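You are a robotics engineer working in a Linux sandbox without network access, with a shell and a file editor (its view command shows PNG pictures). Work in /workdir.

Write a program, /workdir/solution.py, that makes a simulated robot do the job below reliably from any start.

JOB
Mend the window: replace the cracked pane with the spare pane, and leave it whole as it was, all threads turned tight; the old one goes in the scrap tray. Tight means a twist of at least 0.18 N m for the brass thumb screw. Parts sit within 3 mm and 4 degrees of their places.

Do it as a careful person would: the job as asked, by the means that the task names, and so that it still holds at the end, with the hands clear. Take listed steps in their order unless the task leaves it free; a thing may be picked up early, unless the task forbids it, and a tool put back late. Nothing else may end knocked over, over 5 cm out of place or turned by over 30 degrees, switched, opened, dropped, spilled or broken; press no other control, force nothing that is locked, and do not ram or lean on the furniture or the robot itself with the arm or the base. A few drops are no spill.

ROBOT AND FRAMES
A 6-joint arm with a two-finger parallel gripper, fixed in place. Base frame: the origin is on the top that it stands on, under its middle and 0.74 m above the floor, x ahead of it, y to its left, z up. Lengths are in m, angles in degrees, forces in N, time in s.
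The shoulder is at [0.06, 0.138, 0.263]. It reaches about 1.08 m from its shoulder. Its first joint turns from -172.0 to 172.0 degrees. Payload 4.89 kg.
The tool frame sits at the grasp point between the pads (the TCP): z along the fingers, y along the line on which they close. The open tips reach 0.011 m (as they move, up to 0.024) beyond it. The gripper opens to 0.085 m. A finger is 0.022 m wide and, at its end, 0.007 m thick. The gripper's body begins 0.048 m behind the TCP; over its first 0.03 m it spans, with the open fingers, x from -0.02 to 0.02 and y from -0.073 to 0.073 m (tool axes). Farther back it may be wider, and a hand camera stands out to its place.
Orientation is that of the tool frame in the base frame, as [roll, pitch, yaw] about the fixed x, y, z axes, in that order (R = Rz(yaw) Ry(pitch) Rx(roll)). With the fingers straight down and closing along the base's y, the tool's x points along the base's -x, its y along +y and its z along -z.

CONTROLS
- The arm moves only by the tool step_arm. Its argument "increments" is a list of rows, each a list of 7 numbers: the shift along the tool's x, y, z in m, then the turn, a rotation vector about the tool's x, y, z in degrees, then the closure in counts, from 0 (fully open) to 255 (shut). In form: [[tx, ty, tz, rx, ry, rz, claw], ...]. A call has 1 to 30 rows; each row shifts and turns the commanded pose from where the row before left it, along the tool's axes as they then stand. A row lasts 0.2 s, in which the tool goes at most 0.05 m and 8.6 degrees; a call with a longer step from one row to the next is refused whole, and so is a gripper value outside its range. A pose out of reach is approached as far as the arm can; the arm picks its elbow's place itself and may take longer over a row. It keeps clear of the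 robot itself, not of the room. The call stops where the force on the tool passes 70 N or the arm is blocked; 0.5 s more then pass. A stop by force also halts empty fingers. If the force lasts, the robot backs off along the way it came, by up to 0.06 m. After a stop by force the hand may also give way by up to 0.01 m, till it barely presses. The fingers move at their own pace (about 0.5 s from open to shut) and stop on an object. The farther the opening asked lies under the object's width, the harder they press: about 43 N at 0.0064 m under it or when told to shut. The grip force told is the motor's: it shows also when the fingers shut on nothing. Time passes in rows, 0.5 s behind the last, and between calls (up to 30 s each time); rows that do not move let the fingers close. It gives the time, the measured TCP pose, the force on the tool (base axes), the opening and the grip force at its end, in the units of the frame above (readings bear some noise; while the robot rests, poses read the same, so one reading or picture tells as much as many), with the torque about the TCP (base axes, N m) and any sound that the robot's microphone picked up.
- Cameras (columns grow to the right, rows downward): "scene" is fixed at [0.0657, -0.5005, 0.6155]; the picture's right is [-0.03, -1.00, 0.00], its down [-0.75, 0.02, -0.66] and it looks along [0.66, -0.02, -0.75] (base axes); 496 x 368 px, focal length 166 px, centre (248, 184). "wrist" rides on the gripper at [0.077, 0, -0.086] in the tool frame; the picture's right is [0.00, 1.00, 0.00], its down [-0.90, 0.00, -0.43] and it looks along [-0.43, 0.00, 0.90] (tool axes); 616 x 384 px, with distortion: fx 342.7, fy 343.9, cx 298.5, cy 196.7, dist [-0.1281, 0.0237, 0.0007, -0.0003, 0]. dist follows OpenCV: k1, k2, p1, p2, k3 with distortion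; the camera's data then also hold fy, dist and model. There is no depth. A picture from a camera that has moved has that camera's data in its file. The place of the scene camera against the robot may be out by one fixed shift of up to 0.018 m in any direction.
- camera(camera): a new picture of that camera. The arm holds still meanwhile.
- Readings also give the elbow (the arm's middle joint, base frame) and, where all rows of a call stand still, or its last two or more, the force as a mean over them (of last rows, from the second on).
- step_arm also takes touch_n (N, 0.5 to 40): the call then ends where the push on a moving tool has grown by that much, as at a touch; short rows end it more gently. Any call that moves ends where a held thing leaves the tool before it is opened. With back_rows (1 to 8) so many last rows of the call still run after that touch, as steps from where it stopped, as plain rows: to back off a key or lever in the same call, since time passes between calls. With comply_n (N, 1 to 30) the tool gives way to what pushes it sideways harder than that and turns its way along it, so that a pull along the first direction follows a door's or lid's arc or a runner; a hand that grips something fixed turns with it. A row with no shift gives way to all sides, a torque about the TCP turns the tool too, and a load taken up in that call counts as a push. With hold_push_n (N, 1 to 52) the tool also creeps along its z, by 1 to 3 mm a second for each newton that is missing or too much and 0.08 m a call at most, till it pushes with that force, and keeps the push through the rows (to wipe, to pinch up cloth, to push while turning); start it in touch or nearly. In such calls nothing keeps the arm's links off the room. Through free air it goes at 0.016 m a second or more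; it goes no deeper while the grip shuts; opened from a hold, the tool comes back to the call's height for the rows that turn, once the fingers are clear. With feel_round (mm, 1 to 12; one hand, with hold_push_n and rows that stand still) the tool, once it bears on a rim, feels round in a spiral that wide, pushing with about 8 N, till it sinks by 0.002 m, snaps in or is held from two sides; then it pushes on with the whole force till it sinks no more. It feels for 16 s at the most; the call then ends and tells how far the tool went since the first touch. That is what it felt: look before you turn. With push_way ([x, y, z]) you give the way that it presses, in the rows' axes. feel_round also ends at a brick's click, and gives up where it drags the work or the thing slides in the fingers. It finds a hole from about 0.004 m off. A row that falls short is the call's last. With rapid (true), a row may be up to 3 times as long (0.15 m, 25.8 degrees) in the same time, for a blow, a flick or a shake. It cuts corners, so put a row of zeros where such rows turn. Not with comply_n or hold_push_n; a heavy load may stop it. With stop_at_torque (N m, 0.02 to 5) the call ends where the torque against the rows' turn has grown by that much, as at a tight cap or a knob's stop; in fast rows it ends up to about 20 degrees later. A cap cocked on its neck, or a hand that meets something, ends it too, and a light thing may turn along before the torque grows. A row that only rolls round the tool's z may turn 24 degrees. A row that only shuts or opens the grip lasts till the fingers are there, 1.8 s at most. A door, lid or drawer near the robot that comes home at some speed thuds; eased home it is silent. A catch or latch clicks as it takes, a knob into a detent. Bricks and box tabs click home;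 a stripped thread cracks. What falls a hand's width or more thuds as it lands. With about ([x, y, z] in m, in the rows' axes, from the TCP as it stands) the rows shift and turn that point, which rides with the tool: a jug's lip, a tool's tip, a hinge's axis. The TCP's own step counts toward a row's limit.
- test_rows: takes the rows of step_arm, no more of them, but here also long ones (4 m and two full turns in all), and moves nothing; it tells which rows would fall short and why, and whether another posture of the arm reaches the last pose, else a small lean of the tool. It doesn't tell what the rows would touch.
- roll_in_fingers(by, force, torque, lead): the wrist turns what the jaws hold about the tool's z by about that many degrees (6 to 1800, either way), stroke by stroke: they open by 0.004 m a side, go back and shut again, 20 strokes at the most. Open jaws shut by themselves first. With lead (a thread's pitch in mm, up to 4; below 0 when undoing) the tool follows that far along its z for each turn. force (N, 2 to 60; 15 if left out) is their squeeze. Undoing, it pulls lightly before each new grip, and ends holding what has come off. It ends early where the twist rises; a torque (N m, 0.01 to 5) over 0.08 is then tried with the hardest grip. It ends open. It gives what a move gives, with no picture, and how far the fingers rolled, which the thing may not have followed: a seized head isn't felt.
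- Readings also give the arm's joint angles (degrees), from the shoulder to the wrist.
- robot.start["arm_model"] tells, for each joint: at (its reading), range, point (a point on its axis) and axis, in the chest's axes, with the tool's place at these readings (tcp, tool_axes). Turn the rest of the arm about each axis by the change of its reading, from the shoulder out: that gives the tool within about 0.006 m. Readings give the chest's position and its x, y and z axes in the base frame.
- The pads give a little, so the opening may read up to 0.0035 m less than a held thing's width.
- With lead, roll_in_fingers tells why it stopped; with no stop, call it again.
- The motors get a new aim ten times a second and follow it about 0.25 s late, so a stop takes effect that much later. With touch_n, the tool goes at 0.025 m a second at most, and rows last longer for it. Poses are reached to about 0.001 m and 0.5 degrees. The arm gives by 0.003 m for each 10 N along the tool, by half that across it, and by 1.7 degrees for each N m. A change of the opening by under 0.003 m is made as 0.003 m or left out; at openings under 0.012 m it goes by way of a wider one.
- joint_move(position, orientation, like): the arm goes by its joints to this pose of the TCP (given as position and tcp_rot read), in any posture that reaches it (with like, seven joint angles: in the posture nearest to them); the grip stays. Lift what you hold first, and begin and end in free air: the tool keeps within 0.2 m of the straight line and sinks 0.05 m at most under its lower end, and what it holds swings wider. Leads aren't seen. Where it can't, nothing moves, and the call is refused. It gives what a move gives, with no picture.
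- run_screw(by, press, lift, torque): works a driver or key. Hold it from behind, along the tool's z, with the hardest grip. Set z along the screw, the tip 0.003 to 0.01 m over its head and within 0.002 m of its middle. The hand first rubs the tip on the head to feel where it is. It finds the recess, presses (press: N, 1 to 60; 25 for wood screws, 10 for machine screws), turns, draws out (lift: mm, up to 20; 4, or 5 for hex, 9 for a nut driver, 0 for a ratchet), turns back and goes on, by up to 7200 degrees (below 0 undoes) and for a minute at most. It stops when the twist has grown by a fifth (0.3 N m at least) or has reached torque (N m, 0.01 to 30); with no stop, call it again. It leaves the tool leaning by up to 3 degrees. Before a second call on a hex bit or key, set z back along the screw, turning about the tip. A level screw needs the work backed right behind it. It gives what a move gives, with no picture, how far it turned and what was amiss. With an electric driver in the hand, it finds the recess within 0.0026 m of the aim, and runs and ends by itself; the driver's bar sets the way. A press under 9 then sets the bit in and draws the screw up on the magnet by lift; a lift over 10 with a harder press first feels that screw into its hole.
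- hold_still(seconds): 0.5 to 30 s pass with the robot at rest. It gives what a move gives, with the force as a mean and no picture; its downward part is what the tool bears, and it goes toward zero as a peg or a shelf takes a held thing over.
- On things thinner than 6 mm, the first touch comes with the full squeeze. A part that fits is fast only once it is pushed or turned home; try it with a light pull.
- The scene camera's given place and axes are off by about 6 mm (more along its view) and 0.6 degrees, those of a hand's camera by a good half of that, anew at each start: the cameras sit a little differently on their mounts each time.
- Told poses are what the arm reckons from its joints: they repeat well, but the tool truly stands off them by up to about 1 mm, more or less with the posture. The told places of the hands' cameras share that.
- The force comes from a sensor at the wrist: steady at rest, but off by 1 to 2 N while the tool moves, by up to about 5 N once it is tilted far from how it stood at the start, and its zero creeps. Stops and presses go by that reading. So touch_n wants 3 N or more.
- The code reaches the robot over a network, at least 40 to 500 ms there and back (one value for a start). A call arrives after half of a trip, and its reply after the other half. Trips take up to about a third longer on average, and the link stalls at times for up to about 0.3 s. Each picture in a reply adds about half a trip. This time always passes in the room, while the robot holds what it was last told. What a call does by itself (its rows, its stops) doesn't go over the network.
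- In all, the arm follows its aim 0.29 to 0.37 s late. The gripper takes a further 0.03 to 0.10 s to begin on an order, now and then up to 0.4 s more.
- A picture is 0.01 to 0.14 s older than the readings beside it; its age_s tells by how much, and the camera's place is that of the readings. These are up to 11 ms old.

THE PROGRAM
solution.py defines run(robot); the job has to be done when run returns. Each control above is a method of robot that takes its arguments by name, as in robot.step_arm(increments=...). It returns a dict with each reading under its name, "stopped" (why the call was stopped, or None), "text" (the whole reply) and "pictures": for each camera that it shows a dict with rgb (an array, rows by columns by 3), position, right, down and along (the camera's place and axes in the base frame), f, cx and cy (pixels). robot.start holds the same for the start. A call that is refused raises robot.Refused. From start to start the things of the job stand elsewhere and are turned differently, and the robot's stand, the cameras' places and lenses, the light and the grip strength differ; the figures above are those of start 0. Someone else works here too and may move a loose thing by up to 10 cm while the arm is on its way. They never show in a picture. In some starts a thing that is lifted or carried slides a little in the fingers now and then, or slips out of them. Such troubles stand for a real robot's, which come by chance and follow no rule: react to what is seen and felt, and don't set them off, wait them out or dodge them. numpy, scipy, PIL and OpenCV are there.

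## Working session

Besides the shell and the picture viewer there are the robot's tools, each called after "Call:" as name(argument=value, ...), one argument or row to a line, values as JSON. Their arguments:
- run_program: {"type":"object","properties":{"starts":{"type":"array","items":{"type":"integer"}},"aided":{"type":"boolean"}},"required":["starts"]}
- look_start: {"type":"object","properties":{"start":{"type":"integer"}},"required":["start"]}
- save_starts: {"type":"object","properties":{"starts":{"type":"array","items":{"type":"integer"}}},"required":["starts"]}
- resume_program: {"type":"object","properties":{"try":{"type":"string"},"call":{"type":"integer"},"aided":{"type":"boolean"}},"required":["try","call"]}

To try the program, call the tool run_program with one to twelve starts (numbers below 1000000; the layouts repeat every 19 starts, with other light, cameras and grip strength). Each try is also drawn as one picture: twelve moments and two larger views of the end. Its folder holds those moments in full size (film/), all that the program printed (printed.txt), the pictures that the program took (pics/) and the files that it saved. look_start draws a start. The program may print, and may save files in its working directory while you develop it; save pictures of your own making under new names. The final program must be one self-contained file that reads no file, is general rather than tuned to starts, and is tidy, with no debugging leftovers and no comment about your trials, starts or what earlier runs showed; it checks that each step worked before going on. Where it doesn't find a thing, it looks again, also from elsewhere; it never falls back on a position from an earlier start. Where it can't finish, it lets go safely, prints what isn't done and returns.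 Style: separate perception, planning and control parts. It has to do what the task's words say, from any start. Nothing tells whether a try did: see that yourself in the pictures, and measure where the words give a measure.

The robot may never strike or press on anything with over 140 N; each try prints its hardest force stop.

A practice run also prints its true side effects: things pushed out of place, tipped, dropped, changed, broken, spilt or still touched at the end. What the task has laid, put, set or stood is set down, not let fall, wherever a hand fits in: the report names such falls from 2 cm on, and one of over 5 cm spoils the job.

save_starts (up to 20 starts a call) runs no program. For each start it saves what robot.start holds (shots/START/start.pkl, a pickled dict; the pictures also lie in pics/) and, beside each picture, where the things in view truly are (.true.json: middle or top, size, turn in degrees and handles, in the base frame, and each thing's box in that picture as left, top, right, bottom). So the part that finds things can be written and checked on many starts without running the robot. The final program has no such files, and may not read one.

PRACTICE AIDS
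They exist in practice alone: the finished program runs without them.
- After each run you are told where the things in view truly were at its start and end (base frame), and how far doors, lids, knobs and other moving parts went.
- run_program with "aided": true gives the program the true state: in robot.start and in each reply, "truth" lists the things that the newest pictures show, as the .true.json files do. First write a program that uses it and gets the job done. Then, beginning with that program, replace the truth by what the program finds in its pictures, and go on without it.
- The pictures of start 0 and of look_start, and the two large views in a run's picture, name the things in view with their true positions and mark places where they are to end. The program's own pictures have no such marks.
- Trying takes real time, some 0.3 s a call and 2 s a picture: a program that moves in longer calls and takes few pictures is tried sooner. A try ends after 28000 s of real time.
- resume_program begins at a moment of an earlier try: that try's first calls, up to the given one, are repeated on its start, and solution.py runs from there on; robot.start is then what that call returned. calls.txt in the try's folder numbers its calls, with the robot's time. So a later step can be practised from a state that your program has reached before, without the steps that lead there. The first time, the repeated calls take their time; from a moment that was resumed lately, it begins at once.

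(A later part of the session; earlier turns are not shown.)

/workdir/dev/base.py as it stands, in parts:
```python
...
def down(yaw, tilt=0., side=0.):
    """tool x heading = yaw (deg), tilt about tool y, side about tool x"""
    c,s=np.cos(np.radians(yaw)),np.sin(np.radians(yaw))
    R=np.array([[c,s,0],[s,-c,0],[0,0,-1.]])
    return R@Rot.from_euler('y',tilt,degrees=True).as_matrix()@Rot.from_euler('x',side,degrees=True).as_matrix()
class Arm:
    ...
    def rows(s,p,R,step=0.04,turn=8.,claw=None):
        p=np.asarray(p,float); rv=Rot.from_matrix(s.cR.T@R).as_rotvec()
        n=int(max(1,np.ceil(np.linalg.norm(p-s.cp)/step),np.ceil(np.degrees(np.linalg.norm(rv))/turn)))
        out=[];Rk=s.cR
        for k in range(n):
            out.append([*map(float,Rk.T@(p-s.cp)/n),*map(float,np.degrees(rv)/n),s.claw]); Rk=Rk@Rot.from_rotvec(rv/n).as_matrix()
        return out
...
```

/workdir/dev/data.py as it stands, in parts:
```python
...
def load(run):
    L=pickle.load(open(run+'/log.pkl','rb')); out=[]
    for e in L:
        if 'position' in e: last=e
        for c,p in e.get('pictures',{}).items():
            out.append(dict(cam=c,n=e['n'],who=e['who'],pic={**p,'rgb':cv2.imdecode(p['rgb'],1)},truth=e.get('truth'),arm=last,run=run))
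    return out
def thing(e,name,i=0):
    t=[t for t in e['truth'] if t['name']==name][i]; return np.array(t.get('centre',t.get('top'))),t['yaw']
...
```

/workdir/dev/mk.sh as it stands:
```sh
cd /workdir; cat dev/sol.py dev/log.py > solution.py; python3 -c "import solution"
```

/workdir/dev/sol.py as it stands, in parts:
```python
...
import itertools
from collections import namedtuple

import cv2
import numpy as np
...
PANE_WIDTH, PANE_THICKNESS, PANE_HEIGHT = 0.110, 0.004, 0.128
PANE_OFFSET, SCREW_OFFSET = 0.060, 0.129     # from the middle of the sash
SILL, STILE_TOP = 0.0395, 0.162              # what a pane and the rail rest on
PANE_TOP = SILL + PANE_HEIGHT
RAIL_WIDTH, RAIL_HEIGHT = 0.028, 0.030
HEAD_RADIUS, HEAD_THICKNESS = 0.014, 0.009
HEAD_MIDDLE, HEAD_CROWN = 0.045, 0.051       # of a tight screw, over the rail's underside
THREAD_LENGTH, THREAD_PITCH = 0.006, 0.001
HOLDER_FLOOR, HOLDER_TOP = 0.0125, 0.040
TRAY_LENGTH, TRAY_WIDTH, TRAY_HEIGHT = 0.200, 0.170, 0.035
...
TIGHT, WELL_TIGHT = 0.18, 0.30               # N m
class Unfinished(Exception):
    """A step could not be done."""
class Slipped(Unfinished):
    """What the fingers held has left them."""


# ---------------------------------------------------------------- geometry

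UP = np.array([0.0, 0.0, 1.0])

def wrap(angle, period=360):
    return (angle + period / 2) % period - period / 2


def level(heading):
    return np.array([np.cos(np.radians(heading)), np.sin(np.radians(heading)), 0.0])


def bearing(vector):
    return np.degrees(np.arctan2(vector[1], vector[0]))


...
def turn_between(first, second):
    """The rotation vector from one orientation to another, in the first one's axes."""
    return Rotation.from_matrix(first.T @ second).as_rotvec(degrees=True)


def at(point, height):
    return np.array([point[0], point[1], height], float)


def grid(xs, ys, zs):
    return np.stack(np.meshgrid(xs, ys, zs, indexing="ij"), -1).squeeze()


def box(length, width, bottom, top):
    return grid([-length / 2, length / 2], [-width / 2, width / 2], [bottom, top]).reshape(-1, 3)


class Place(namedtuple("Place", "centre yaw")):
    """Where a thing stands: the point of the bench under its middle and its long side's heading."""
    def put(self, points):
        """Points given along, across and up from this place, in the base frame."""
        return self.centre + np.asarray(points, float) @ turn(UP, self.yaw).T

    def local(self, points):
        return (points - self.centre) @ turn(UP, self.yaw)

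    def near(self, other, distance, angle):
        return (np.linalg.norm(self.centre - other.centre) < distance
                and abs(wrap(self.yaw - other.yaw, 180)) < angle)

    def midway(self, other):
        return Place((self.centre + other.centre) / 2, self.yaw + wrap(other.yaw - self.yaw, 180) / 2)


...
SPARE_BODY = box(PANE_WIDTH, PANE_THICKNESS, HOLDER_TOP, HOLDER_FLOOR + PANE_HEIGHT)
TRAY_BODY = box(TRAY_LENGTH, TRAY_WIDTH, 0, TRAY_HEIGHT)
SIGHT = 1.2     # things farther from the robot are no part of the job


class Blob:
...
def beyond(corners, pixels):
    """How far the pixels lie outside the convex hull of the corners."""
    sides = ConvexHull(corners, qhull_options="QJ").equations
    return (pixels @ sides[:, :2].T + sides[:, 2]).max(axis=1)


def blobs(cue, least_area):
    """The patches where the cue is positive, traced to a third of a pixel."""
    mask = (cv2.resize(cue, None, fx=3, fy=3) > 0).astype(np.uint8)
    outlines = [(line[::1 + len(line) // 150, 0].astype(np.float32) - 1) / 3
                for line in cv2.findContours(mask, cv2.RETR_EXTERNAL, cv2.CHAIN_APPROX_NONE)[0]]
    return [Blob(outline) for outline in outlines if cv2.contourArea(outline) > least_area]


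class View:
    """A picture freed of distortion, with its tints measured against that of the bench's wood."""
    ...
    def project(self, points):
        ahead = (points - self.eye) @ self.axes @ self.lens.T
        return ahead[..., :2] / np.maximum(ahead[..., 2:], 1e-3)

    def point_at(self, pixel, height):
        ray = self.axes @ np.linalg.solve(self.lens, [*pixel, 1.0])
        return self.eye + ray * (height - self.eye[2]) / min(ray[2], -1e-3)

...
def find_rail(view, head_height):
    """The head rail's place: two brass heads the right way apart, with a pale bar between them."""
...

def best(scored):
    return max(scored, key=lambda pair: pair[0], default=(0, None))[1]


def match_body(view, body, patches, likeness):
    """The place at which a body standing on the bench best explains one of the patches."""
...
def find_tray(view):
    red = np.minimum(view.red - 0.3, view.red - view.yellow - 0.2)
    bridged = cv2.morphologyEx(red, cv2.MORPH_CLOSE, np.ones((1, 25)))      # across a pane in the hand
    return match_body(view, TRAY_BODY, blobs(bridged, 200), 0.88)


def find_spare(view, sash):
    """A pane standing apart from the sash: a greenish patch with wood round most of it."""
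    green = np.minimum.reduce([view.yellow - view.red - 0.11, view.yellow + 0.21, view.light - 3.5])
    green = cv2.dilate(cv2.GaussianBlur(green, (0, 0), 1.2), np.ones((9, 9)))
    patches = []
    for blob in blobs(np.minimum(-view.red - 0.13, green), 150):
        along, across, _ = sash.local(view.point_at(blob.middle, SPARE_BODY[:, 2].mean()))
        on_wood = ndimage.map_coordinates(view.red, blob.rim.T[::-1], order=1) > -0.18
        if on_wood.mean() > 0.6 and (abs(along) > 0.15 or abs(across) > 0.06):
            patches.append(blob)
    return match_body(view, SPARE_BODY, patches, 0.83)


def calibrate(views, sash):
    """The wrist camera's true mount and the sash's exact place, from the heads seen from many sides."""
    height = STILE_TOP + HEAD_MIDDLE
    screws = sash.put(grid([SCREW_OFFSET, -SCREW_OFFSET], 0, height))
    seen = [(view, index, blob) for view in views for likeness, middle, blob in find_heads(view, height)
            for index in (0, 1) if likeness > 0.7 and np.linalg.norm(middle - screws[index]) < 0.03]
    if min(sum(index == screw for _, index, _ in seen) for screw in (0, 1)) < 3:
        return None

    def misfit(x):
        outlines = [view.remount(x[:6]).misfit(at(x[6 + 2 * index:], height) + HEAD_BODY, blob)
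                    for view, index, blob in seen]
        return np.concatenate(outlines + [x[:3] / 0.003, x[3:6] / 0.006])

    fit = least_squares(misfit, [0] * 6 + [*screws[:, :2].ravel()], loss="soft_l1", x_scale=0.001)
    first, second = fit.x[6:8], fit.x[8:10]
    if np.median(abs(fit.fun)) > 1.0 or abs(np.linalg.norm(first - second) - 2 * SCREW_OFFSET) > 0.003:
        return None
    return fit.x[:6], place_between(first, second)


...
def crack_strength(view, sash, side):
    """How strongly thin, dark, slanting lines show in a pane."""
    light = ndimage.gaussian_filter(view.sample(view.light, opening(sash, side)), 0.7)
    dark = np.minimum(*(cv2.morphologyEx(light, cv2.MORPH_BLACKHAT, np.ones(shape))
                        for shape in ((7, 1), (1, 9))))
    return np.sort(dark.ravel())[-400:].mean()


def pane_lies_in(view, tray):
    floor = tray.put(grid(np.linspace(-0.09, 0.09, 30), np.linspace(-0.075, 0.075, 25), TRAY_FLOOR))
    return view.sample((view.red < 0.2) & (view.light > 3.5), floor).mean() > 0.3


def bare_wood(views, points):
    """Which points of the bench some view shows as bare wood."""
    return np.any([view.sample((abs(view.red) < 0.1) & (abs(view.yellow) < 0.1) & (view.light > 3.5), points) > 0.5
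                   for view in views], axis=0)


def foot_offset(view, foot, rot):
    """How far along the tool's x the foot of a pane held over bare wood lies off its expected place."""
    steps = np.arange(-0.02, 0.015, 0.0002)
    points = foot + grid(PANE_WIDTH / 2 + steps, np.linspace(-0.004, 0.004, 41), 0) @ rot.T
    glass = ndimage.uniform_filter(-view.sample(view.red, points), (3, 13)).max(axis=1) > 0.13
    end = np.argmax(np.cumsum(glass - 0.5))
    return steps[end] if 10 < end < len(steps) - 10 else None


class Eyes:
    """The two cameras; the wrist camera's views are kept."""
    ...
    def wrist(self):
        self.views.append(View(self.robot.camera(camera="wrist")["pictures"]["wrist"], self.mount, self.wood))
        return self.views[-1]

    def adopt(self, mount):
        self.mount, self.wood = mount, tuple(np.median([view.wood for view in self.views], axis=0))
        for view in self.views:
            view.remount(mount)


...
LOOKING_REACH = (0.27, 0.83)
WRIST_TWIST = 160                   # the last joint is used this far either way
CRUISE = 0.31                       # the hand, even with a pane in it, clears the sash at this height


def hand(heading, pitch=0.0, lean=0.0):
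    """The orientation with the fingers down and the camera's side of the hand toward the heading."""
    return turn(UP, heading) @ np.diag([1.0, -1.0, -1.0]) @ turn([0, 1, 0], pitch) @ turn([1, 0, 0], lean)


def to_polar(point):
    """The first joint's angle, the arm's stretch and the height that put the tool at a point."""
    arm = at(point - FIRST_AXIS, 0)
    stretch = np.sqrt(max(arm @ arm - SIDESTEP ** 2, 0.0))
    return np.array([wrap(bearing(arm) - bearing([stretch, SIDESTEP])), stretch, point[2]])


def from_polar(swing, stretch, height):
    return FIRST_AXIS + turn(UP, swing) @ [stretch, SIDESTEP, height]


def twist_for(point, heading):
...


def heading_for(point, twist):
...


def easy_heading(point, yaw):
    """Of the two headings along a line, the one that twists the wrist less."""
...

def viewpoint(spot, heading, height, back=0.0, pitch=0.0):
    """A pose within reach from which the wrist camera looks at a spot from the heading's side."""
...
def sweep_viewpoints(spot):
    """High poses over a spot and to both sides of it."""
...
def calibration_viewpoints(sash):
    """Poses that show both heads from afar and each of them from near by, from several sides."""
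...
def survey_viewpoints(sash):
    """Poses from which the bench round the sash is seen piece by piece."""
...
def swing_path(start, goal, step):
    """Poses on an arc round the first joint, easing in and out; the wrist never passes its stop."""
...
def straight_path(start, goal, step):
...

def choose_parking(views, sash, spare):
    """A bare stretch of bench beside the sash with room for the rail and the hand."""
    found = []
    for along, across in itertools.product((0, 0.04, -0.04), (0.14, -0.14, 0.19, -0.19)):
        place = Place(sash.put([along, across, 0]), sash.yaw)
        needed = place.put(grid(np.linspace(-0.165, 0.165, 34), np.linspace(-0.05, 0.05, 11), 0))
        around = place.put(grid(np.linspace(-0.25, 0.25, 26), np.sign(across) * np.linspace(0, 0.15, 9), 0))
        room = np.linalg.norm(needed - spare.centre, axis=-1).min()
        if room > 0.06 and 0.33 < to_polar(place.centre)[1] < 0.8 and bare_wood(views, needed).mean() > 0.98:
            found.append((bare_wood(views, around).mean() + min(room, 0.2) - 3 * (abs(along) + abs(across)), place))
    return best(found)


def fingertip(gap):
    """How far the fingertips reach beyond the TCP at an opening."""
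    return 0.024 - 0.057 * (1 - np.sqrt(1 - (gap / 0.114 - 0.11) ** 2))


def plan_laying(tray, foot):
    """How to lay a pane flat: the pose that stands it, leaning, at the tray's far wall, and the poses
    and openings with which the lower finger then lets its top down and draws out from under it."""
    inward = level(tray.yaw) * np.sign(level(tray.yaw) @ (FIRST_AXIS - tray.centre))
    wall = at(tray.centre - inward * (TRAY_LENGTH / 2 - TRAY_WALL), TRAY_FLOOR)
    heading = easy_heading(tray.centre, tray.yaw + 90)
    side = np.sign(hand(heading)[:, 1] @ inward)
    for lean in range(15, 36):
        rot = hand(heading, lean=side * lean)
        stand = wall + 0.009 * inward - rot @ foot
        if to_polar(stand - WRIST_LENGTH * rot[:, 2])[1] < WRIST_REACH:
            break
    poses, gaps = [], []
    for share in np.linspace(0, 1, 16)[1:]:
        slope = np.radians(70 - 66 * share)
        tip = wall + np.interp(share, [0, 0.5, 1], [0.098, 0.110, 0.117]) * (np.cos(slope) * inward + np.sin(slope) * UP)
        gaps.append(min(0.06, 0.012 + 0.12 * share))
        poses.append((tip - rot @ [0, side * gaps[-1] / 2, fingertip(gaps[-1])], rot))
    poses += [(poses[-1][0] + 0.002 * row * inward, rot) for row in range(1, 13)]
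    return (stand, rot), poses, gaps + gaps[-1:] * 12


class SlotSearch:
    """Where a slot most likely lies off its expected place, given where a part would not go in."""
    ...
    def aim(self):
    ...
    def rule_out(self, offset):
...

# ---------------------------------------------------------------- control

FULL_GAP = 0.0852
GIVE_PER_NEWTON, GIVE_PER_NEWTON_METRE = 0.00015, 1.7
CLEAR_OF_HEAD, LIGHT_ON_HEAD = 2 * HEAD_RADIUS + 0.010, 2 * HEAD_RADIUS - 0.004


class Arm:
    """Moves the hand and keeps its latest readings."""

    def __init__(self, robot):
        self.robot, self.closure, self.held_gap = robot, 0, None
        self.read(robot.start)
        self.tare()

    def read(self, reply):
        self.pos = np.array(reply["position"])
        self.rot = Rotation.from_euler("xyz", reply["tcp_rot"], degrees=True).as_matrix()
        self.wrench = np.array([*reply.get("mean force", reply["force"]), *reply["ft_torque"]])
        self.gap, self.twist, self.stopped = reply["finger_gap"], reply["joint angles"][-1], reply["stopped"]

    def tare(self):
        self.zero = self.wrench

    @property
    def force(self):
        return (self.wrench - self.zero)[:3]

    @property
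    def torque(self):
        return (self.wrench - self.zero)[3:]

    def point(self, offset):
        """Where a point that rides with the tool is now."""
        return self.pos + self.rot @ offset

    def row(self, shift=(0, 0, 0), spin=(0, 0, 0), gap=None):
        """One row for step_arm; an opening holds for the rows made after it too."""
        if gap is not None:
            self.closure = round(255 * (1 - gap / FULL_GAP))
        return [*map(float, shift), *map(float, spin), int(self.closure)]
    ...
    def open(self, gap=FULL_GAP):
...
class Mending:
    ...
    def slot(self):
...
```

Call:
resume_program(
  try="014_start9",
  call=222,
  aided=true,
)

```text
start 9: the program ran to its end; ended at 517 s after 6 calls; force stops 0; side effects: none; picture: runs/015_start9/film.png
truly, at the start (base frame, m): glass pane middle [0.289, -0.629, 0.103], turned 90.0 degrees; spare pane middle [0.101, -0.343, 0.076], turned 98.0 degrees; sash head rail middle [0.289, -0.569, 0.177], turned 90.0 degrees; brass thumb screw middle [0.289, -0.698, 0.184], turned 90.0 degrees; brass thumb screw middle [0.289, -0.44, 0.184], turned 90.0 degrees; cracked pane middle [0.289, -0.509, 0.103], turned 90.0 degrees; tray top [0.269, -0.879, 0.004], turned 90.0 degrees
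truly, at the end (base frame, m): glass pane middle [0.289, -0.629, 0.103], turned 90.0 degrees; spare pane middle [0.098, -0.341, 0.076], turned 98.0 degrees; sash head rail middle [0.429, -0.569, 0.015], turned 90.0 degrees; brass thumb screw middle [0.428, -0.698, 0.029], turned 169.0 degrees; brass thumb screw middle [0.43, -0.44, 0.029], turned 167.0 degrees; cracked pane middle [0.267, -0.913, 0.006], turned -180.0 degrees; tray top [0.269, -0.881, 0.004], turned 90.0 degrees; pane holder middle [0.1, -0.343, 0.02], turned 98.0 degrees; screw block middle [0.349, -0.279, 0.016], turned 90.0 degrees
0.286, 0.028, 0.03], 'yaw': 90.0, 'tilt': 0, 'foot_top_z': [0.0, 0.03]}, {'name': 'brass thumb screw', 'centre': [0.428, -0.698, 0.029], 'size': [0.028, 0.028, 0.057], 'yaw': 169.0, 'tilt': 0, 'foot_top_z': [0.0, 0.057]}, {'name': 'brass thumb screw', 'centre': [0.43, -0.44, 0.029], 'size': [0.028, 0.028, 0.057], 'yaw': 167.0, 'tilt': 0, 'foot_top_z': [0.0, 0.057]}, {'name': 'cracked pane', 'centre': [0.267, -0.913, 0.006], 'size': [0.11, 0.004, 0.128], 'yaw': -180.0, 'tilt': 90, 'foot_top_z': [0.004, 0.008]}, {'name': 'tray', 'top': [0.269, -0.881, 0.004], 'size': [0.194, 0.164], 'yaw': 90.0}, {'name': 'pane holder', 'centre': [0.1, -0.343, 0.02], 'size': [0.13, 0.065, 0.04], 'yaw': 98.0, 'tilt': 0, 'foot_top_z': [0.0, 0.04]}, {'name': 'screw block', 'centre': [0.349, -0.279, 0.016], 'size': [0.1, 0.04, 0.032], 'yaw': 90.0, 'tilt': 0, 'foot_top_z': [0.0, 0.032]}], 'pictures': {}}
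-82 0 {'stopped': None, 'text': "would fall short: row 1 (row 1: the arm would meet the robot's body; short by 0.015 m and 52.0 degrees; another posture of the arm reaches the last pose)", 'would fall short': "row 1 (row 1: the arm would meet the robot's body; short by 0.015 m and 52.0 degrees; another posture of the arm reaches the last pose)", 'truth': [{'name': 'glass pane', 'centre': [0.289, -0.629, 0.103], 'size': [0.11, 0.004, 0.128], 'yaw': 90.0, 'tilt': 0, 'foot_top_z': [0.039, 0.167]}, {'name': 'spare pane', 'centre': [0.098, -0.341, 0.076], 'size': [0.11, 0.004, 0.128], 'yaw': 98.0, 'tilt': 2, 'foot_top_z': [0.012, 0.141]}, {'name': 'sash head rail', 'centre': [0.429, -0.569, 0.015], 'size': [0.286, 0.028, 0.03], 'yaw': 90.0, 'tilt': 0, 'foot_top_z': [0.0, 0.03]}, {'name': 'brass thumb screw', 'centre': [0.428, -0.698, 0.029], 'size': [0.028, 0.028, 0.057], 'yaw': 169.0, 'tilt': 0, 'foot_top_z': [0.0, 0.057]}, {'name': 'brass thumb screw', 'centre': [0.43, -0.44, 0.029], 'size': [0.028, 0.028, 0.057], 'yaw': 167.0, 'tilt': 0, 'foot_top_z': [0.0, 0.057]}, {'name': 'cracked pane', 'centre': [0.267, -0.913, 0.006], 'size': [0.11, 0.004, 0.128], 'yaw': -180.0, 'tilt': 90, 'foot_top_z': [0.004, 0.008]}, {'name': 'tray', 'top': [0.269, -0.881, 0.004], 'size': [0.194, 0.164], 'yaw': 90.0}, {'name': 'pane holder', 'centre': [0.1, -0.343, 0.02], 'size': [0.13, 0.065, 0.04], 'yaw': 98.0, 'tilt': 0, 'foot_top_z': [0.0, 0.04]}, {'name': 'screw block', 'centre': [0.349, -0.279, 0.016], 'size': [0.1, 0.04, 0.032], 'yaw': 90.0, 'tilt': 0, 'foot_top_z': [0.0, 0.032]}], 'pictures': {}}
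```

```bash
cd /workdir; sed "s/'truth.*//" runs/015_start9/printed.txt | cut -c1-260; python3 - <<'E'
import pickle
L=pickle.load(open('runs/014_start9/log.pkl','rb'))
for n in (163,173,194,223): print({k:v for k,v in L[n].items() if k not in('truth','text','chest position','chest axes','who','call','ft_torque','force')})
E
```

```text
98 0 {'stopped': None, 'text': "would fall short: row 1 (row 1: the arm would meet the robot's body; short by 0.019 m and 0.0 degrees; no clear posture reaches the last pose from here; it does with the tool turned by [-2.0, 15.0, 0.0] degrees about the base ax
98 10 {'stopped': None, 'text': 'every row is in reach', 'every row is in reach': '', 
98 -10 {'stopped': None, 'text': 'every row is in reach', 'every row is in reach': '', 
98 5 {'stopped': None, 'text': "would fall short: row 1 (row 1: the arm would meet the robot's body; short by 0.025 m and 3.0 degrees; another posture of the arm reaches the last pose)", 'would fall short': "row 1 (row 1: the arm would meet the robot's body; s
98 -5 {'stopped': None, 'text': 'every row is in reach', 'every row is in reach': '', 
-82 0 {'stopped': None, 'text': "would fall short: row 1 (row 1: the arm would meet the robot's body; short by 0.015 m and 52.0 degrees; another posture of the arm reaches the last pose)", 'would fall short': "row 1 (row 1: the arm would meet the robot's body;
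{'stopped': None, 'clock': 395.3, 'position': [0.0893, -0.3889, 0.3122], 'tcp_rot': [179.6, 0.3, -173.7], 'finger_gap': 0.0853, 'gripper_force': 0.1, 'joint angles': [-105.9, -14.3, 0.0, 122.0, 107.3, 89.9, -112.2], 'elbow': [0.0952, 0.0988, 0.6751], 'out of reach, approached as far as the arm can': "row 16 (row 16: the arm would meet the robot's body; short by 0.016 m and 0.0 degrees)", "joints allow a turn about the tool's z of": [0.0, -60.0], 'n': 163, 'args': {'increments': 19}}
{'stopped': None, 'clock': 416.2, 'position': [0.0907, -0.3454, 0.3099], 'tcp_rot': [179.8, -0.2, 99.8], 'finger_gap': 0.0853, 'gripper_force': 0.0, 'joint angles': [-107.7, -21.6, 0.0, 127.3, 105.4, 89.9, -27.6], 'elbow': [0.1141, 0.147, 0.658], 'out of reach, approached as far as the arm can': "row 19 (row 19: the arm would meet the robot's body; short by 0.001 m and 6.0 degrees)", "joints allow a turn about the tool's z of": [0.0, -140.0], 'n': 173, 'args': {'increments': 30}}
{'stopped': 'stopped in row 6: the held thing left the tool; the commanded pose is now the measured one', 'clock': 455.8, 'position': [0.0997, -0.3431, 0.165], 'tcp_rot': [-179.9, 0.0, 98.0], 'finger_gap': 0.0, 'gripper_force': 26.9, 'joint angles': [-106.2, -8.0, 0.0, 143.0, 135.0, 90.1, -24.2], 'elbow': [0.0829, 0.055, 0.6842], "joints allow a turn about the tool's z of": [200.0, -150.0], 'stopped in row 6': 'the held thing left the tool; the commanded pose is now the measured one', 'n': 194, 'args': {'increments': 6}}
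{'stopped': None, 'clock': 518.4, 'position': [0.0946, -0.3419, 0.1415], 'tcp_rot': [-179.9, -0.2, 98.0], 'finger_gap': 0.034, 'gripper_force': 0.1, 'joint angles': [-107.0, -4.2, 0.0, 144.9, 140.5, 90.2, -25.0], 'elbow': [0.0761, 0.028, 0.6871], 'out of reach, approached as far as the arm can': "row 8 (row 8: the arm would meet the robot's body; short by 0.003 m and 0.0 degrees)", "joints allow a turn about the tool's z of": [0.0, -150.0], 'n': 223, 'args': {'increments': 11, 'touch_n': 8}}
```

```bash
cd /workdir; python3 - <<'E'
s=open('dev/sol.py').read()
def rep(a,b):
    global s
    assert s.count(a)==1,(s.count(a),a); s=s.replace(a,b)
rep("from collections import namedtuple\n","from collections import namedtuple\nfrom contextlib import suppress\n")
rep('''    """What the fingers held has left them."""
''','''    """What the fingers held has left them."""


class OutOfReach(Unfinished):
    """The arm fell short of a pose."""
''')
rep('''TRAY_BODY = box(TRAY_LENGTH, TRAY_WIDTH, 0, TRAY_HEIGHT)
''','''TRAY_BODY = box(TRAY_LENGTH, TRAY_WIDTH, 0, TRAY_HEIGHT)
RAIL_BODY = box(RAIL_LENGTH, RAIL_WIDTH, 0, RAIL_HEIGHT)
SASH_BODY = box(RAIL_LENGTH, 2 * RAIL_WIDTH, 0, STILE_TOP + RAIL_HEIGHT)
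''')
rep("RAIL_WIDTH, RAIL_HEIGHT = 0.028, 0.030","RAIL_LENGTH, RAIL_WIDTH, RAIL_HEIGHT = 0.286, 0.028, 0.030")
a=s.index("def find_spare(view, sash)"); b=s.index("def calibrate(")
s=s[:a]+'''def find_spare(view, known):
    """A standing pane: a grey-green patch with wood round most of it that is none of the known bodies."""
    green = np.minimum.reduce([view.yellow - view.red - 0.05, view.yellow + 0.19, view.light - 3.5])
    green = cv2.dilate(cv2.GaussianBlur(green, (0, 0), 1.5), np.ones((9, 9)))
    patches = []
    for blob in blobs(np.minimum(-view.red - 0.12, green), 150):
        on_wood = ndimage.map_coordinates(view.red, blob.rim.T[::-1], order=1) > -0.16
        if on_wood.mean() > 0.6 and all(beyond(view.project(body), blob.middle[None]) > 0 for body in known):
            patches.append(blob)
    return match_body(view, SPARE_BODY, patches, 0.83)


'''+s[b:]
rep('''def best(scored):''','''def find_loose_rail(view):
    """The rail with its screws undone, on the bench or on the sash."""
    head = HEAD_MIDDLE + THREAD_LENGTH
    return find_rail(view, head) or find_rail(view, STILE_TOP + head)


def best(scored):''')
a=s.index("def choose_parking("); b=s.index("def fingertip(")
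s=s[:a]+'''def parking_places(views, sash, spare):
    """Bare stretches of bench beside the sash where the rail may stand, the roomiest and nearest first."""
    found = []
    for along, across in itertools.product((0, 0.04, -0.04), (0.14, -0.14, 0.19, -0.19)):
        place = Place(sash.put([along, across, 0]), sash.yaw)
        needed = place.put(grid(np.linspace(-0.165, 0.165, 34), np.linspace(-0.05, 0.05, 11), 0))
        around = place.put(grid(np.linspace(-0.25, 0.25, 26), np.sign(across) * np.linspace(0, 0.15, 9), 0))
        from_spare = np.linalg.norm(needed - spare.centre, axis=-1).min()
        if from_spare > 0.06 and bare_wood(views, needed).mean() > 0.98:
            room = bare_wood(views, around).mean() + min(from_spare, 0.2)
            found.append((room - 3 * (abs(along) + abs(across)), place))
    return [place for _, place in sorted(found, key=lambda pair: -pair[0])]


def grip_orientations(point, yaw):
    """The ways to hold a long part from above, the plainest first."""
    easy = easy_heading(point, yaw)
    return [hand(heading, pitch) for heading in (easy, easy + 180) for pitch in (0, -8, 8, -15, 15)
            if abs(twist_for(point, heading)) < WRIST_TWIST]


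def lined_up(rot, place):
    """The heading that lines a held part up with a place, turning it the short way if the wrist allows."""
    heading = bearing(rot[:, 0]) + wrap(place.yaw - bearing(rot[:, 0]), 180)
    return heading if abs(twist_for(place.centre, heading)) < WRIST_TWIST else heading + 180


'''+s[b:]
rep('''CRUISE = 0.31                       # the hand, even with a pane in it, clears the sash at this height
''','''CRUISE = 0.34                       # the hand, even with a pane in it, clears the sash at this height
CARRY = 0.22                        # the height at which a part's foot is carried

# How a part is handled: its width in the fingers, the TCP's height over its foot, the push that is a touch.
Part = namedtuple("Part", "width grip touch")
RAIL, OLD_PANE, SPARE = Part(RAIL_WIDTH, 0.025, 7), Part(PANE_THICKNESS, 0.121, 3), Part(PANE_THICKNESS, 0.112, 3)

# Where a part sits: its place, the height that it rests on, the height from which it is guided down.
Seat = namedtuple("Seat", "place floor mouth")


def on_bench(place):
    return Seat(place, 0.0, 0.022)


def on_sash(place):
    return Seat(place, STILE_TOP, PANE_TOP)
''')
s=s[:s.index("# ---------------------------------------------------------------- control")]
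s+='''# ---------------------------------------------------------------- control

FULL_GAP = 0.0852
GIVE_PER_NEWTON, GIVE_PER_NEWTON_METRE = 0.00015, 1.7


class Arm:
    """Moves the hand and keeps its latest readings."""

    def __init__(self, robot):
        self.robot, self.closure, self.held_gap = robot, 0, None
        self.read(robot.start)
        self.tare()

    def read(self, reply):
        self.pos = np.array(reply["position"])
        self.rot = Rotation.from_euler("xyz", reply["tcp_rot"], degrees=True).as_matrix()
        self.wrench = np.array([*reply.get("mean force", reply["force"]), *reply["ft_torque"]])
        self.gap, self.twist = reply["finger_gap"], reply["joint angles"][-1]
        self.stopped, self.fell_short = reply["stopped"] or "", "out of reach" in reply["text"]

    def tare(self):
        self.zero = self.wrench

    @property
    def force(self):
        return (self.wrench - self.zero)[:3]

    @property
    def torque(self):
        return (self.wrench - self.zero)[3:]

    def point(self, offset):
        """Where a point that rides with the tool is now."""
        return self.pos + self.rot @ offset

    def row(self, shift=(0, 0, 0), spin=(0, 0, 0), gap=None):
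        """One row for step_arm; an opening holds for the rows made after it too."""
        if gap is not None:
            self.closure = round(255 * (1 - gap / FULL_GAP))
        return [*map(float, shift), *map(float, spin), int(self.closure)]

    def rows_through(self, poses, gaps=None):
        return [self.row(a[1].T @ (b[0] - a[0]), turn_between(a[1], b[1]), gap)
                for a, b, gap in zip([(self.pos, self.rot)] + poses, poses, gaps or itertools.repeat(None))]

    def run(self, rows, **stops):
        """Run the rows; False if they ended early."""
        for first in range(0, len(rows), 30):
            self.read(self.robot.step_arm(increments=rows[first:first + 30], **stops))
            if self.held_gap and (self.gap < 0.3 * self.held_gap or "left the tool" in self.stopped):
                self.held_gap = None
                raise Slipped("it slipped out of the fingers")
            if self.stopped or self.fell_short:
                return False
        return True

    def follow(self, poses, gaps=None, **stops):
        """Go through the poses; False at a stop that was asked for, an error at any other."""
        arrived = self.run(self.rows_through(poses, gaps), **stops)
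        if self.stopped and not stops:
            raise Unfinished(f"the arm was held up: {self.stopped}")
        if self.fell_short:
            raise OutOfReach("the arm does not reach there")
        return arrived

    def reaches(self, point, rot):
        """Whether the hand can come down on a pose, with a little room to spare."""
        way = swing_path((self.pos, self.rot), (at(point, CRUISE), rot), 0.1)[::-6][::-1]
        margin = [(point + 0.005 * (level(heading) - UP), rot) for heading in range(0, 360, 90)]
        return "fall short" not in self.robot.test_rows(increments=self.rows_through(way + margin))["text"]

    def line(self, point, rot=None, step=0.025, **stops):
        goal = (point, self.rot if rot is None else rot)
        return self.follow(straight_path((self.pos, self.rot), goal, step), **stops)

    def rise(self, height):
        if self.pos[2] < height - 0.005:
            swing, stretch, _ = to_polar(self.pos)
            goal = from_polar(swing, min(stretch, LOOKING_REACH[1]), height)
            self.follow(swing_path((self.pos, self.rot), (goal, self.rot), 0.03))

    def travel(self, point, rot):
        """Go to a pose through free air, gaining any height first."""
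        self.rise(min(point[2], CRUISE))
        self.follow(swing_path((self.pos, self.rot), (point, rot), 0.03 if self.held_gap else 0.045))

    def come_over(self, point, rot, clearance):
        """Go above a pose without sinking, then straight down to that clearance over it."""
        self.travel(at(point, max(self.pos[2], point[2] + clearance)), rot)
        if self.pos[2] > point[2] + clearance + 0.005:
            self.travel(point + clearance * UP, rot)

    def settle(self, point, rot, offset=(0, 0, 0), tries=3):
        """Bring a point that rides with the tool as exactly as may be to its place."""
        for _ in range(tries):
            self.line(point - rot @ offset, rot, step=0.015)
            if (np.linalg.norm((self.point(offset) - point)[:2]) < 0.0005
                    and abs(turn_between(self.rot, rot)[2]) < 0.3):
                break

    def reach_down(self, point, rot, gap, clearance):
        """Come down on a pose with the fingers that far apart; False if they meet something."""
        self.open(gap)
        self.come_over(point, rot, clearance)
        if not self.line(point, rot, step=0.005, touch_n=8):
            return False
        self.settle(point, rot)
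        return True

    def open(self, gap):
        self.held_gap = None
        self.run([self.row(gap=min(gap, FULL_GAP))])

    def grip(self, width):
        """Shut the fingers; False if nothing of that width is between them."""
        self.tare()
        self.run([self.row(gap=0)] * 2)
        self.held_gap = self.gap if self.gap > 0.001 and abs(self.gap - width) < 0.004 else None
        return bool(self.held_gap)

    def let_go(self):
        """Open gently and go up clear of everything."""
        self.open(self.gap + 0.006)
        self.open(self.gap + 0.025)
        with suppress(OutOfReach):
            self.rise(CRUISE)
        self.open(FULL_GAP)

    def give_way(self):
        """Yield to what pushes the hand sideways or twists it."""
        push = at(self.force, 0)
        if np.linalg.norm(push) > 2 or np.linalg.norm(self.torque) > 0.2:
            self.run([self.row(GIVE_PER_NEWTON * push @ self.rot, GIVE_PER_NEWTON_METRE * self.torque @ self.rot)])

    def slide(self, height, touch):
        """Move up or down along a guide, yielding sideways; False if the hand does not get that far."""
        stalls = 0
        for _ in range(20):
            before = self.pos[2]
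            if abs(height - before) < 0.002 or stalls == 2:
                break
            self.line(self.pos + np.clip(height - before, -0.045, 0.045) * UP, step=0.004, touch_n=touch)
            self.give_way()
            stalls = stalls + 1 if abs(self.pos[2] - before) < 0.001 else 0
        return abs(height - self.pos[2]) < 0.002

    def held_from_both_sides(self):
        """Whether the part in the fingers meets a wall either way, as it does in a slot."""
        pushes = []
        for shift in (0.0025, -0.005, 0.0025):
            self.run([self.row((0, shift / 3, 0))] * 3 + [self.row()] * 2)
            pushes.append(self.force @ self.rot[:, 1])
        return pushes[1] - pushes[0] > 8

    def comes_along(self):
        """Whether what the fingers grip follows a light pull."""
        before = self.pos[2]
        self.run([self.row((0, 0, -0.003))] + [self.row()] * 2)
        loose = self.force[2] > -3 and self.pos[2] - before > 0.0015
        self.run([self.row((0, 0, 0.003))])
        return loose

    def feel_height(self, top, yaw):
        """How far a surface lies above its expected place, felt with the shut fingertips."""
        point, rot = top + fingertip(0) * UP, hand(easy_heading(top, yaw))
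        self.open(0)
        self.come_over(point, rot, 0.05)
        if self.line(point + 0.008 * UP, rot, step=0.005, touch_n=6):
            self.line(point - 0.008 * UP, rot, step=0.0015, touch_n=6)
        excess = self.pos[2] - point[2]
        self.rise(point[2] + 0.05)
        return excess


class Carrier:
    """Takes parts out of their seats and sets them down in others."""

    def __init__(self, arm):
        self.arm = arm
        self.part = self.origin = None
        self.foot = self.pitch = None       # the middle of the part's lower edge in the tool frame; the hand's slant

    def take(self, part, seat):
        """Grip a part and draw it out of its seat; False, with the hand empty and clear, if that fails."""
        arm, point = self.arm, at(seat.place.centre, seat.floor + part.grip)
        rot = next((rot for rot in grip_orientations(point, seat.place.yaw) if arm.reaches(point, rot)), None)
        if rot is None:
            raise OutOfReach("the arm does not reach there")
        if arm.reach_down(point, rot, part.width + 0.03, 0.08) and arm.grip(part.width):
            self.part, self.origin = part, seat
            self.foot = (at(point, seat.floor) - arm.pos) @ arm.rot * [1, 0, 1]
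            self.pitch = np.degrees(np.arcsin(arm.rot[2, 0]))
            if arm.slide(seat.mouth + part.grip + 0.015, touch=15):
                return True
            arm.slide(point[2], touch=8)
        arm.let_go()
        return False

    def orientation_for(self, seat):
        return hand(lined_up(self.arm.rot, seat.place), self.pitch)

    def feel_into(self, seat, foot, tries):
        """Dab the part's foot at the seat's mouth, here and there, until it sinks in."""
        arm, search = self.arm, SlotSearch()
        mouth, rot = at(seat.place.centre, seat.mouth), self.orientation_for(seat)
        arm.rise(CARRY + self.part.grip)
        arm.come_over(mouth - rot @ foot, rot, 0.025)
        for _ in range(tries):
            arm.tare()
            arm.line(mouth + search.aim() - 0.009 * UP - rot @ foot, rot, step=0.0008, touch_n=self.part.touch)
            reached = arm.point(foot) - mouth
            # A rail that has slid down in the fingers is home before the hand has sunk that far.
            if reached[2] < -0.004 or (self.part is RAIL and arm.held_from_both_sides()):
                return True
            search.rule_out(reached)
            arm.line(arm.pos + 0.004 * UP)
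            arm.settle(mouth + at(search.aim(), reached[2] + 0.004), rot, foot)
        return False

    def set_down(self, seat, foot=None, tries=15):
        """Lower the part into a seat and let go; where it was left, or None if it is still in the hand."""
        foot = self.foot if foot is None else foot
        if not self.feel_into(seat, foot, tries):
            return None
        self.arm.slide(seat.floor + self.part.grip - 0.005, touch=8)
        place = Place(at(self.arm.point(foot), 0), bearing(self.arm.rot[:, 0]))
        self.arm.let_go()
        return place

    def lay_flat(self, tray):
        """Lay the held pane down in the tray; False, still holding it, if it does not get to the floor."""
        (stand, rot), poses, gaps = plan_laying(tray, self.foot, self.pitch)
        self.arm.travel(self.arm.pos, rot)
        self.arm.travel(stand + 0.07 * UP, rot)
        self.arm.line(stand - 0.005 * UP, rot, step=0.0025, touch_n=3.5)
        if self.arm.pos[2] > stand[2] + 0.025:
            return False
        self.arm.held_gap = None
        self.arm.follow(poses, gaps)
        self.arm.line(self.arm.pos + 0.08 * UP)
        self.arm.let_go()
        return True

    def withdraw(self):
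        """Put back whatever is held and take the hand clear."""
        if self.arm.held_gap:
            with suppress(Slipped, OutOfReach):
                self.set_down(self.origin, tries=40)
        self.arm.let_go()


class Screw:
    """Turns one thumb screw between the fingers, stroke by stroke."""

    CLEAR, LIGHT, HARD = 2 * HEAD_RADIUS + 0.010, 2 * HEAD_RADIUS - 0.004, 0.0      # openings
    IN, OUT = 1, -1

    def __init__(self, arm, spot):
        self.arm, self.point = arm, at(spot, STILE_TOP + HEAD_MIDDLE + 0.015)

    def stroke_start(self, way):
        return hand(heading_for(self.point, -way * WRIST_TWIST))

    def reach(self, way):
        if not self.arm.reach_down(self.point, self.stroke_start(way), self.CLEAR + 0.008, 0.045):
            raise Unfinished("something is in the way of a thumb screw")

    def leave(self):
        self.arm.open(self.CLEAR + 0.008)
        self.arm.rise(self.point[2] + 0.05)

    def wind_back(self, way):
        """Open round the head and twist the wrist to where a stroke that way begins."""
        arm = self.arm
        angle = -way * WRIST_TWIST - arm.twist
        count = 1 + int(abs(angle) / 23.9)
        arm.run([arm.row(gap=self.CLEAR)] + [arm.row(spin=(0, 0, angle / count))] * count)
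        arm.line(self.point, self.stroke_start(way))
        arm.tare()

    def turn(self, angle, gap, rate=23.0, press=0.0, **stops):
        """Grip the head and turn it, following its thread; False if the turn was stopped."""
        arm, count = self.arm, int(np.ceil(abs(angle) / rate))
        grip = [arm.row(gap=gap)]
        rolls = [arm.row((0, 0, THREAD_PITCH * angle / 360 / count), (0, 0, angle / count))] * count
        if press:
            rolls = [arm.row((0, 0, press)), *rolls, arm.row((0, 0, -press))]
        return arm.run(grip + rolls, **stops)

    def undo(self):
        """Turn the screw out of its thread and leave it standing in the rail."""
        self.reach(self.OUT)
        for stroke in range(16):
            self.wind_back(self.OUT)
            self.turn(-2 * WRIST_TWIST, self.LIGHT if stroke % 8 else self.HARD)
            if self.arm.comes_along():
                self.leave()
                return
        raise Unfinished("a thumb screw does not come out")

    def start(self):
        """Turn the loose screw until its thread has taken."""
        self.reach(self.IN)
        for stroke in range(6):
            self.wind_back(self.IN)
            self.turn(2 * WRIST_TWIST, self.LIGHT, press=0.001 + 0.0004 * stroke, stop_at_torque=0.25)
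            if stroke and not self.arm.comes_along():
                self.leave()
                return
        raise Unfinished("a thumb screw's thread does not take")

    def run_down(self):
        for _ in range(8):
            self.wind_back(self.IN)
            if not self.turn(2 * WRIST_TWIST, self.LIGHT, stop_at_torque=0.25):
                break

    def pull_up(self):
        """Turn on slowly with the hardest grip; the twist that the screw then bears."""
        self.wind_back(self.IN)
        twists = [0.0] * 3
        for _ in range(15):
            self.turn(20, self.HARD, rate=5)
            twists.append(self.arm.torque[2])
            if np.mean(twists[-3:]) > WELL_TIGHT:
                return np.mean(twists[-3:])
        return np.median(twists[-8:])

    def tighten(self):
        """Turn the started screw tight; False unless it bears the twist with its head down on the rail."""
        self.reach(self.IN)
        self.run_down()
        tight = any(self.pull_up() > 1.15 * TIGHT for _ in range(6))
        self.leave()
        return tight and self.arm.feel_height(at(self.point, STILE_TOP + HEAD_CROWN), 0) < 0.0025


# ---------------------------------------------------------------- the job

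ATTEMPTS = 5


class Mending:
    """The steps of the job, each of which checks its result."""

    def __init__(self, robot):
        self.arm, self.eyes = Arm(robot), Eyes(robot)
        self.carrier = Carrier(self.arm)
        self.sash = self.rail = self.spare = self.tray = None       # places, as last known
        self.slot = None                                            # the cracked pane's seat
        self.screws, self.faults = [], []

    def look(self, pose):
        with suppress(OutOfReach):
            self.arm.travel(*pose)
        return self.eyes.wrist()

    def seek(self, name, find, views=()):
        """Find a thing in the given views, else in new ones from all round the sash."""
        def fresh():
            yield self.eyes.scene()
            yield from map(self.look, survey_viewpoints(self.sash))
            yield self.eyes.scene()

        for place in map(find, itertools.chain(views, fresh())):
            if place:
                return place
        raise Unfinished(f"the {name} is nowhere to be seen")

    def measure(self, name, find, place, back, twice=True):
        """A loose thing's place as it is now, seen from close by; it is sought anew if it has gone."""
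        earlier, misses = None, 0
        for count in range(8):
            heading = easy_heading(place.centre, place.yaw + 90) + 180 * ((count + twice) % 2)
            seen = find(self.look(viewpoint(place.centre, heading, CRUISE, back + 0.01 * (count // 2))))
            if seen and not twice:
                return seen
            if seen and earlier and seen.near(earlier, 0.005, 3):
                return seen.midway(earlier)
            if seen:
                place, earlier, misses = seen, seen, 0
            elif misses:
                place, earlier, misses = self.seek(name, find), None, 0
            else:
                misses = 1
        raise Unfinished(f"the {name} could not be made out clearly")

    def measure_tray(self):
        self.tray = self.measure("scrap tray", find_tray, self.tray, 0.05, twice=False)
        return self.tray

    def measure_rail(self):
        """The rail's seat as it is now: on the sash or on the bench."""
        seen = self.measure("head rail", find_loose_rail, self.rail, 0.0)
        if not seen.near(self.rail, 0.002, 1.5):      # within that, loose heads tell less than is known already
            self.rail = seen
        return on_sash(self.rail) if self.rail.near(self.sash, 0.03, 20) else on_bench(self.rail)

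    def find_spare(self, view):
        return find_spare(view, [self.sash.put(SASH_BODY), self.rail.put(RAIL_BODY)])

    def find_sash(self):
        """Find the window, and calibrate the wrist camera on its screw heads."""
        def views():
            scene = self.eyes.scene()
            yield scene
            tray = find_tray(scene)
            for pose in sweep_viewpoints(tray.centre if tray else scene.point_at(scene.lens[:2, 2], 0)):
                yield self.look(pose)
                yield self.eyes.scene()

        for view in views():
            rough = find_rail(view, STILE_TOP + HEAD_MIDDLE)
            if rough:
                above = viewpoint(rough.centre, easy_heading(rough.centre, rough.yaw + 90), 0.42, 0.03)
                rough = find_rail(self.look(above), STILE_TOP + HEAD_MIDDLE)
            exact = rough and calibrate([self.look(pose) for pose in calibration_viewpoints(rough)], rough)
            if exact:
                self.eyes.adopt(exact[0])
                return exact[1]
        raise Unfinished("the window is nowhere to be seen")

    def find_cracked_side(self):
        strength = np.zeros(2)
        across = easy_heading(self.sash.centre, self.sash.yaw + 90)
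        for back, heading in itertools.product((0.10, 0.07), (across, across + 180)):
            view = self.look(viewpoint(self.sash.centre, heading, 0.26, back, pitch=-15))
            strength += [crack_strength(view, self.sash, side) for side in (1, -1)]
            if strength.max() > 2 * strength.min():
                return (1, -1)[strength.argmax()]
        raise Unfinished("neither pane shows a clear crack")

    def find_foot(self):
        """Hold the pane over the bare strip beside the sash and see where in the hand its foot is."""
        rot, foot = self.carrier.orientation_for(self.slot), self.carrier.foot
        side = np.sign(self.sash.local(self.rail.centre)[1])
        for across in (0.085 * side, -0.085 * side):
            view = self.look((self.slot.place.put([0, across, CARRY]) - rot @ foot, rot))
            offset = foot_offset(view, self.arm.point(foot), bearing(self.arm.rot[:, 0]))
            if offset is not None:
                return foot + offset @ self.arm.rot
        return foot

    def persist(self, attempt, failure):
        """Repeat an attempt, also after a slip, until it tells of success."""
        for _ in range(ATTEMPTS):
            with suppress(Slipped, OutOfReach):
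                if attempt():
                    return
            self.carrier.withdraw()
        raise Unfinished(failure)

    def pane_excess(self):
        return self.arm.feel_height(at(self.slot.place.centre, PANE_TOP), self.sash.yaw)

    def survey(self):
        self.sash = self.rail = self.find_sash()
        self.screws = [Screw(self.arm, self.sash.put([side * SCREW_OFFSET, 0, 0])) for side in (-1, 1)]
        middle = self.sash.put([self.find_cracked_side() * PANE_OFFSET, 0, 0])
        self.slot = Seat(Place(middle, self.sash.yaw), SILL, STILE_TOP)
        self.tray = self.seek("scrap tray", find_tray, self.eyes.views[::-1])
        self.spare = self.seek("spare pane", self.find_spare, self.eyes.views[::-1])

    def undo_screws(self):
        for screw in self.screws:
            screw.undo()
        self.arm.open(FULL_GAP)

    def remove_rail(self):
        def attempt():
            seat = self.measure_rail()
            if seat.floor < STILE_TOP:
                return True
            for place in parking_places(self.eyes.views[-2:], self.sash, self.spare):
                if self.arm.reaches(at(place.centre, RAIL.grip), hand(easy_heading(self.sash.centre, place.yaw))):
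                    break
            else:
                raise Unfinished("there is no room to set the rail down")
            if not self.carrier.take(RAIL, seat):
                self.undo_screws()
                return False
            parked = self.carrier.set_down(on_bench(place), tries=2)
            self.rail = parked or self.rail
            return parked

        self.persist(attempt, "the rail does not come off")

    def scrap_old_pane(self):
        def attempt():
            if self.carrier.take(OLD_PANE, self.slot):
                return any(self.carrier.lay_flat(self.measure_tray()) for _ in range(3))
            return self.pane_excess() < -0.005      # it has slipped away, and its slot is free

        self.persist(attempt, "the cracked pane is still in the sash")
        tray = self.measure_tray()
        if not pane_lies_in(self.eyes.views[-1], tray):
            self.faults.append("the cracked pane does not lie in the scrap tray")

    def fit_spare(self):
        def attempt():
            self.spare = self.measure("spare pane", self.find_spare, self.spare, 0.0)
            if not self.carrier.take(SPARE, Seat(self.spare, HOLDER_FLOOR, HOLDER_TOP)):
                return False
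            try:
                return any(self.carrier.set_down(self.slot, self.find_foot()) for _ in range(3))
            except Slipped:
                self.arm.let_go()
                return self.pane_excess() > -0.005      # it may have slipped into the grooves

        self.persist(attempt, "the spare pane does not go into the grooves")
        if not any(abs(self.pane_excess()) < 0.003 for _ in range(3)):
            raise Unfinished("the spare pane does not sit on the sill")

    def refit_rail(self):
        def attempt():
            if not (self.carrier.take(RAIL, self.measure_rail()) and self.carrier.set_down(on_sash(self.sash))):
                return False
            self.rail = self.sash
            ends = self.sash.put(grid([0.08, -0.08], 0, STILE_TOP + RAIL_HEIGHT))
            return all(abs(self.arm.feel_height(end, self.sash.yaw)) < 0.0025 for end in ends)

        self.persist(attempt, "the rail does not sit on the sash")

    def fasten_screws(self):
        for screw in self.screws:
            screw.start()
        for screw in self.screws[::-1]:
            if not screw.tighten():
                screw.undo()
                screw.start()
                if not screw.tighten():
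                    self.faults.append("a thumb screw is not tight on the rail")


def run(robot):
    job = Mending(robot)
    steps = [("find the window, the spare pane and the tray", job.survey),
             ("undo the thumb screws", job.undo_screws),
             ("take the head rail off", job.remove_rail),
             ("lay the cracked pane in the scrap tray", job.scrap_old_pane),
             ("fit the spare pane", job.fit_spare),
             ("put the head rail back", job.refit_rail),
             ("tighten the thumb screws", job.fasten_screws)]
    for index, (_, step) in enumerate(steps):
        try:
            step()
        except (Unfinished, robot.Refused) as trouble:
            job.faults.append(f"{'; '.join(name for name, _ in steps[index:])} ({trouble})")
            break
    try:
        job.carrier.withdraw()
    except (Unfinished, robot.Refused) as trouble:
        job.faults.append(f"take the hand clear ({trouble})")
    for fault in job.faults:
        print("Not done:", fault)
    if not job.faults:
        print("The window is mended.")
'''
rep('''def foot_offset(view, foot, rot):
    """How far along the tool's x the foot of a pane held over bare wood lies off its expected place."""''','''def foot_offset(view, foot, heading):
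    """How the foot of a pane held over bare wood lies off its expected place, along its length."""''')
rep("np.linspace(-0.004, 0.004, 41), 0) @ rot.T","np.linspace(-0.004, 0.004, 41), 0) @ turn(UP, heading).T")
rep("return steps[end] if 10","return steps[end] * level(heading) if 10")
rep("def plan_laying(tray, foot):","def plan_laying(tray, foot, pitch):")
rep("hand(heading, lean=side * lean)","hand(heading, pitch, side * lean)")
rep("parking_places(self.eyes.views[-2:],","parking_places(self.eyes.views,")
open('dev/sol.py','w').write(s)
E
sh dev/mk.sh
cat > dev/fp.py <<'E'
# false positives / hit rate of the finders over all logged pictures
import sys; sys.path.insert(0,'/workdir/dev')
from data import *; from sol import *
for r in sys.argv[1:]:
    E=load(r); C,y=thing(E[3],'sash head rail'); sash=Place(at(C,0),y); V=[View(e['pic']) for e in E[2:13] if e['cam']=='wrist']; m,_=calibrate(V,sash); w=tuple(np.median([v.wood for v in V],0)); last={}
    for e in E[::-1]:
        for t in e['truth']: last[t['name']]=t
    out=[]; n=0
    for e in E:
        for t in e['truth']: last[t['name']]=t
        P=lambda k:Place(at(last[k].get('centre',last[k].get('top')),0),last[k]['yaw'])
        v=View(e['pic'],m,w) if e['cam']=='wrist' else View(e['pic'])
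        s=find_spare(v,[sash.put(SASH_BODY),P('sash head rail').put(RAIL_BODY)]); n+=s is not None
        if s and not s.near(P('spare pane'),0.04,20): out.append(('FP',e['n'],e['who'][:10],sash.local(s.centre).round(2)))
        if 'spare>' in e['who'] and e['who'].endswith('measure>look>wrist'): out.append((e['n'],s and (1e3*P('spare pane').local(s.centre)[:2]).round(1).tolist()))
    print(r,n,*out)
E
python3 dev/fp.py runs/014* runs/011* runs/012* 2>&1 | cut -c1-250
```

```text
runs/014_start0 6 (171, [0.1, -0.2]) (174, [-0.2, -1.8])
runs/014_start12 7
runs/014_start2 8 (176, [0.1, -1.3]) (179, [0.2, -0.8])
runs/014_start21 7 (166, [-0.3, -1.4]) (169, [0.2, -0.4])
runs/014_start26 7 (167, [0.2, -1.1]) (170, [-0.0, -2.2])
runs/014_start3 7 (168, [0.5, 1.0]) (171, [0.8, 0.3]) (175, [0.5, 0.9])
runs/014_start6 7 (176, None) (190, [-0.4, -1.5]) (193, None) (207, [-0.4, -1.8])
runs/014_start9 13 (164, [0.7, -0.2]) (172, [0.6, 1.1]) (175, None) (183, [0.2, 0.9]) (200, [-0.1, 2.9]) (208, [-0.3, 3.4]) (211, None) (219, [-0.4, 3.2])
runs/011_start10 4
runs/011_start11 3
runs/011_start12 4
runs/011_start13 4
runs/011_start14 2
runs/011_start3 3
runs/011_start4 1
runs/011_start5 4
runs/011_start6 3
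runs/011_start7 3
runs/011_start8 5
runs/011_start9 4
runs/012_start15 3
runs/012_start16 6
runs/012_start17 3
runs/012_start18 6
runs/012_start19 3
runs/012_start20 6
runs/012_start21 4
runs/012_start25 4
runs/012_start26 2
runs/012_start28 2
runs/012_start29 5
runs/012_start31 4
```

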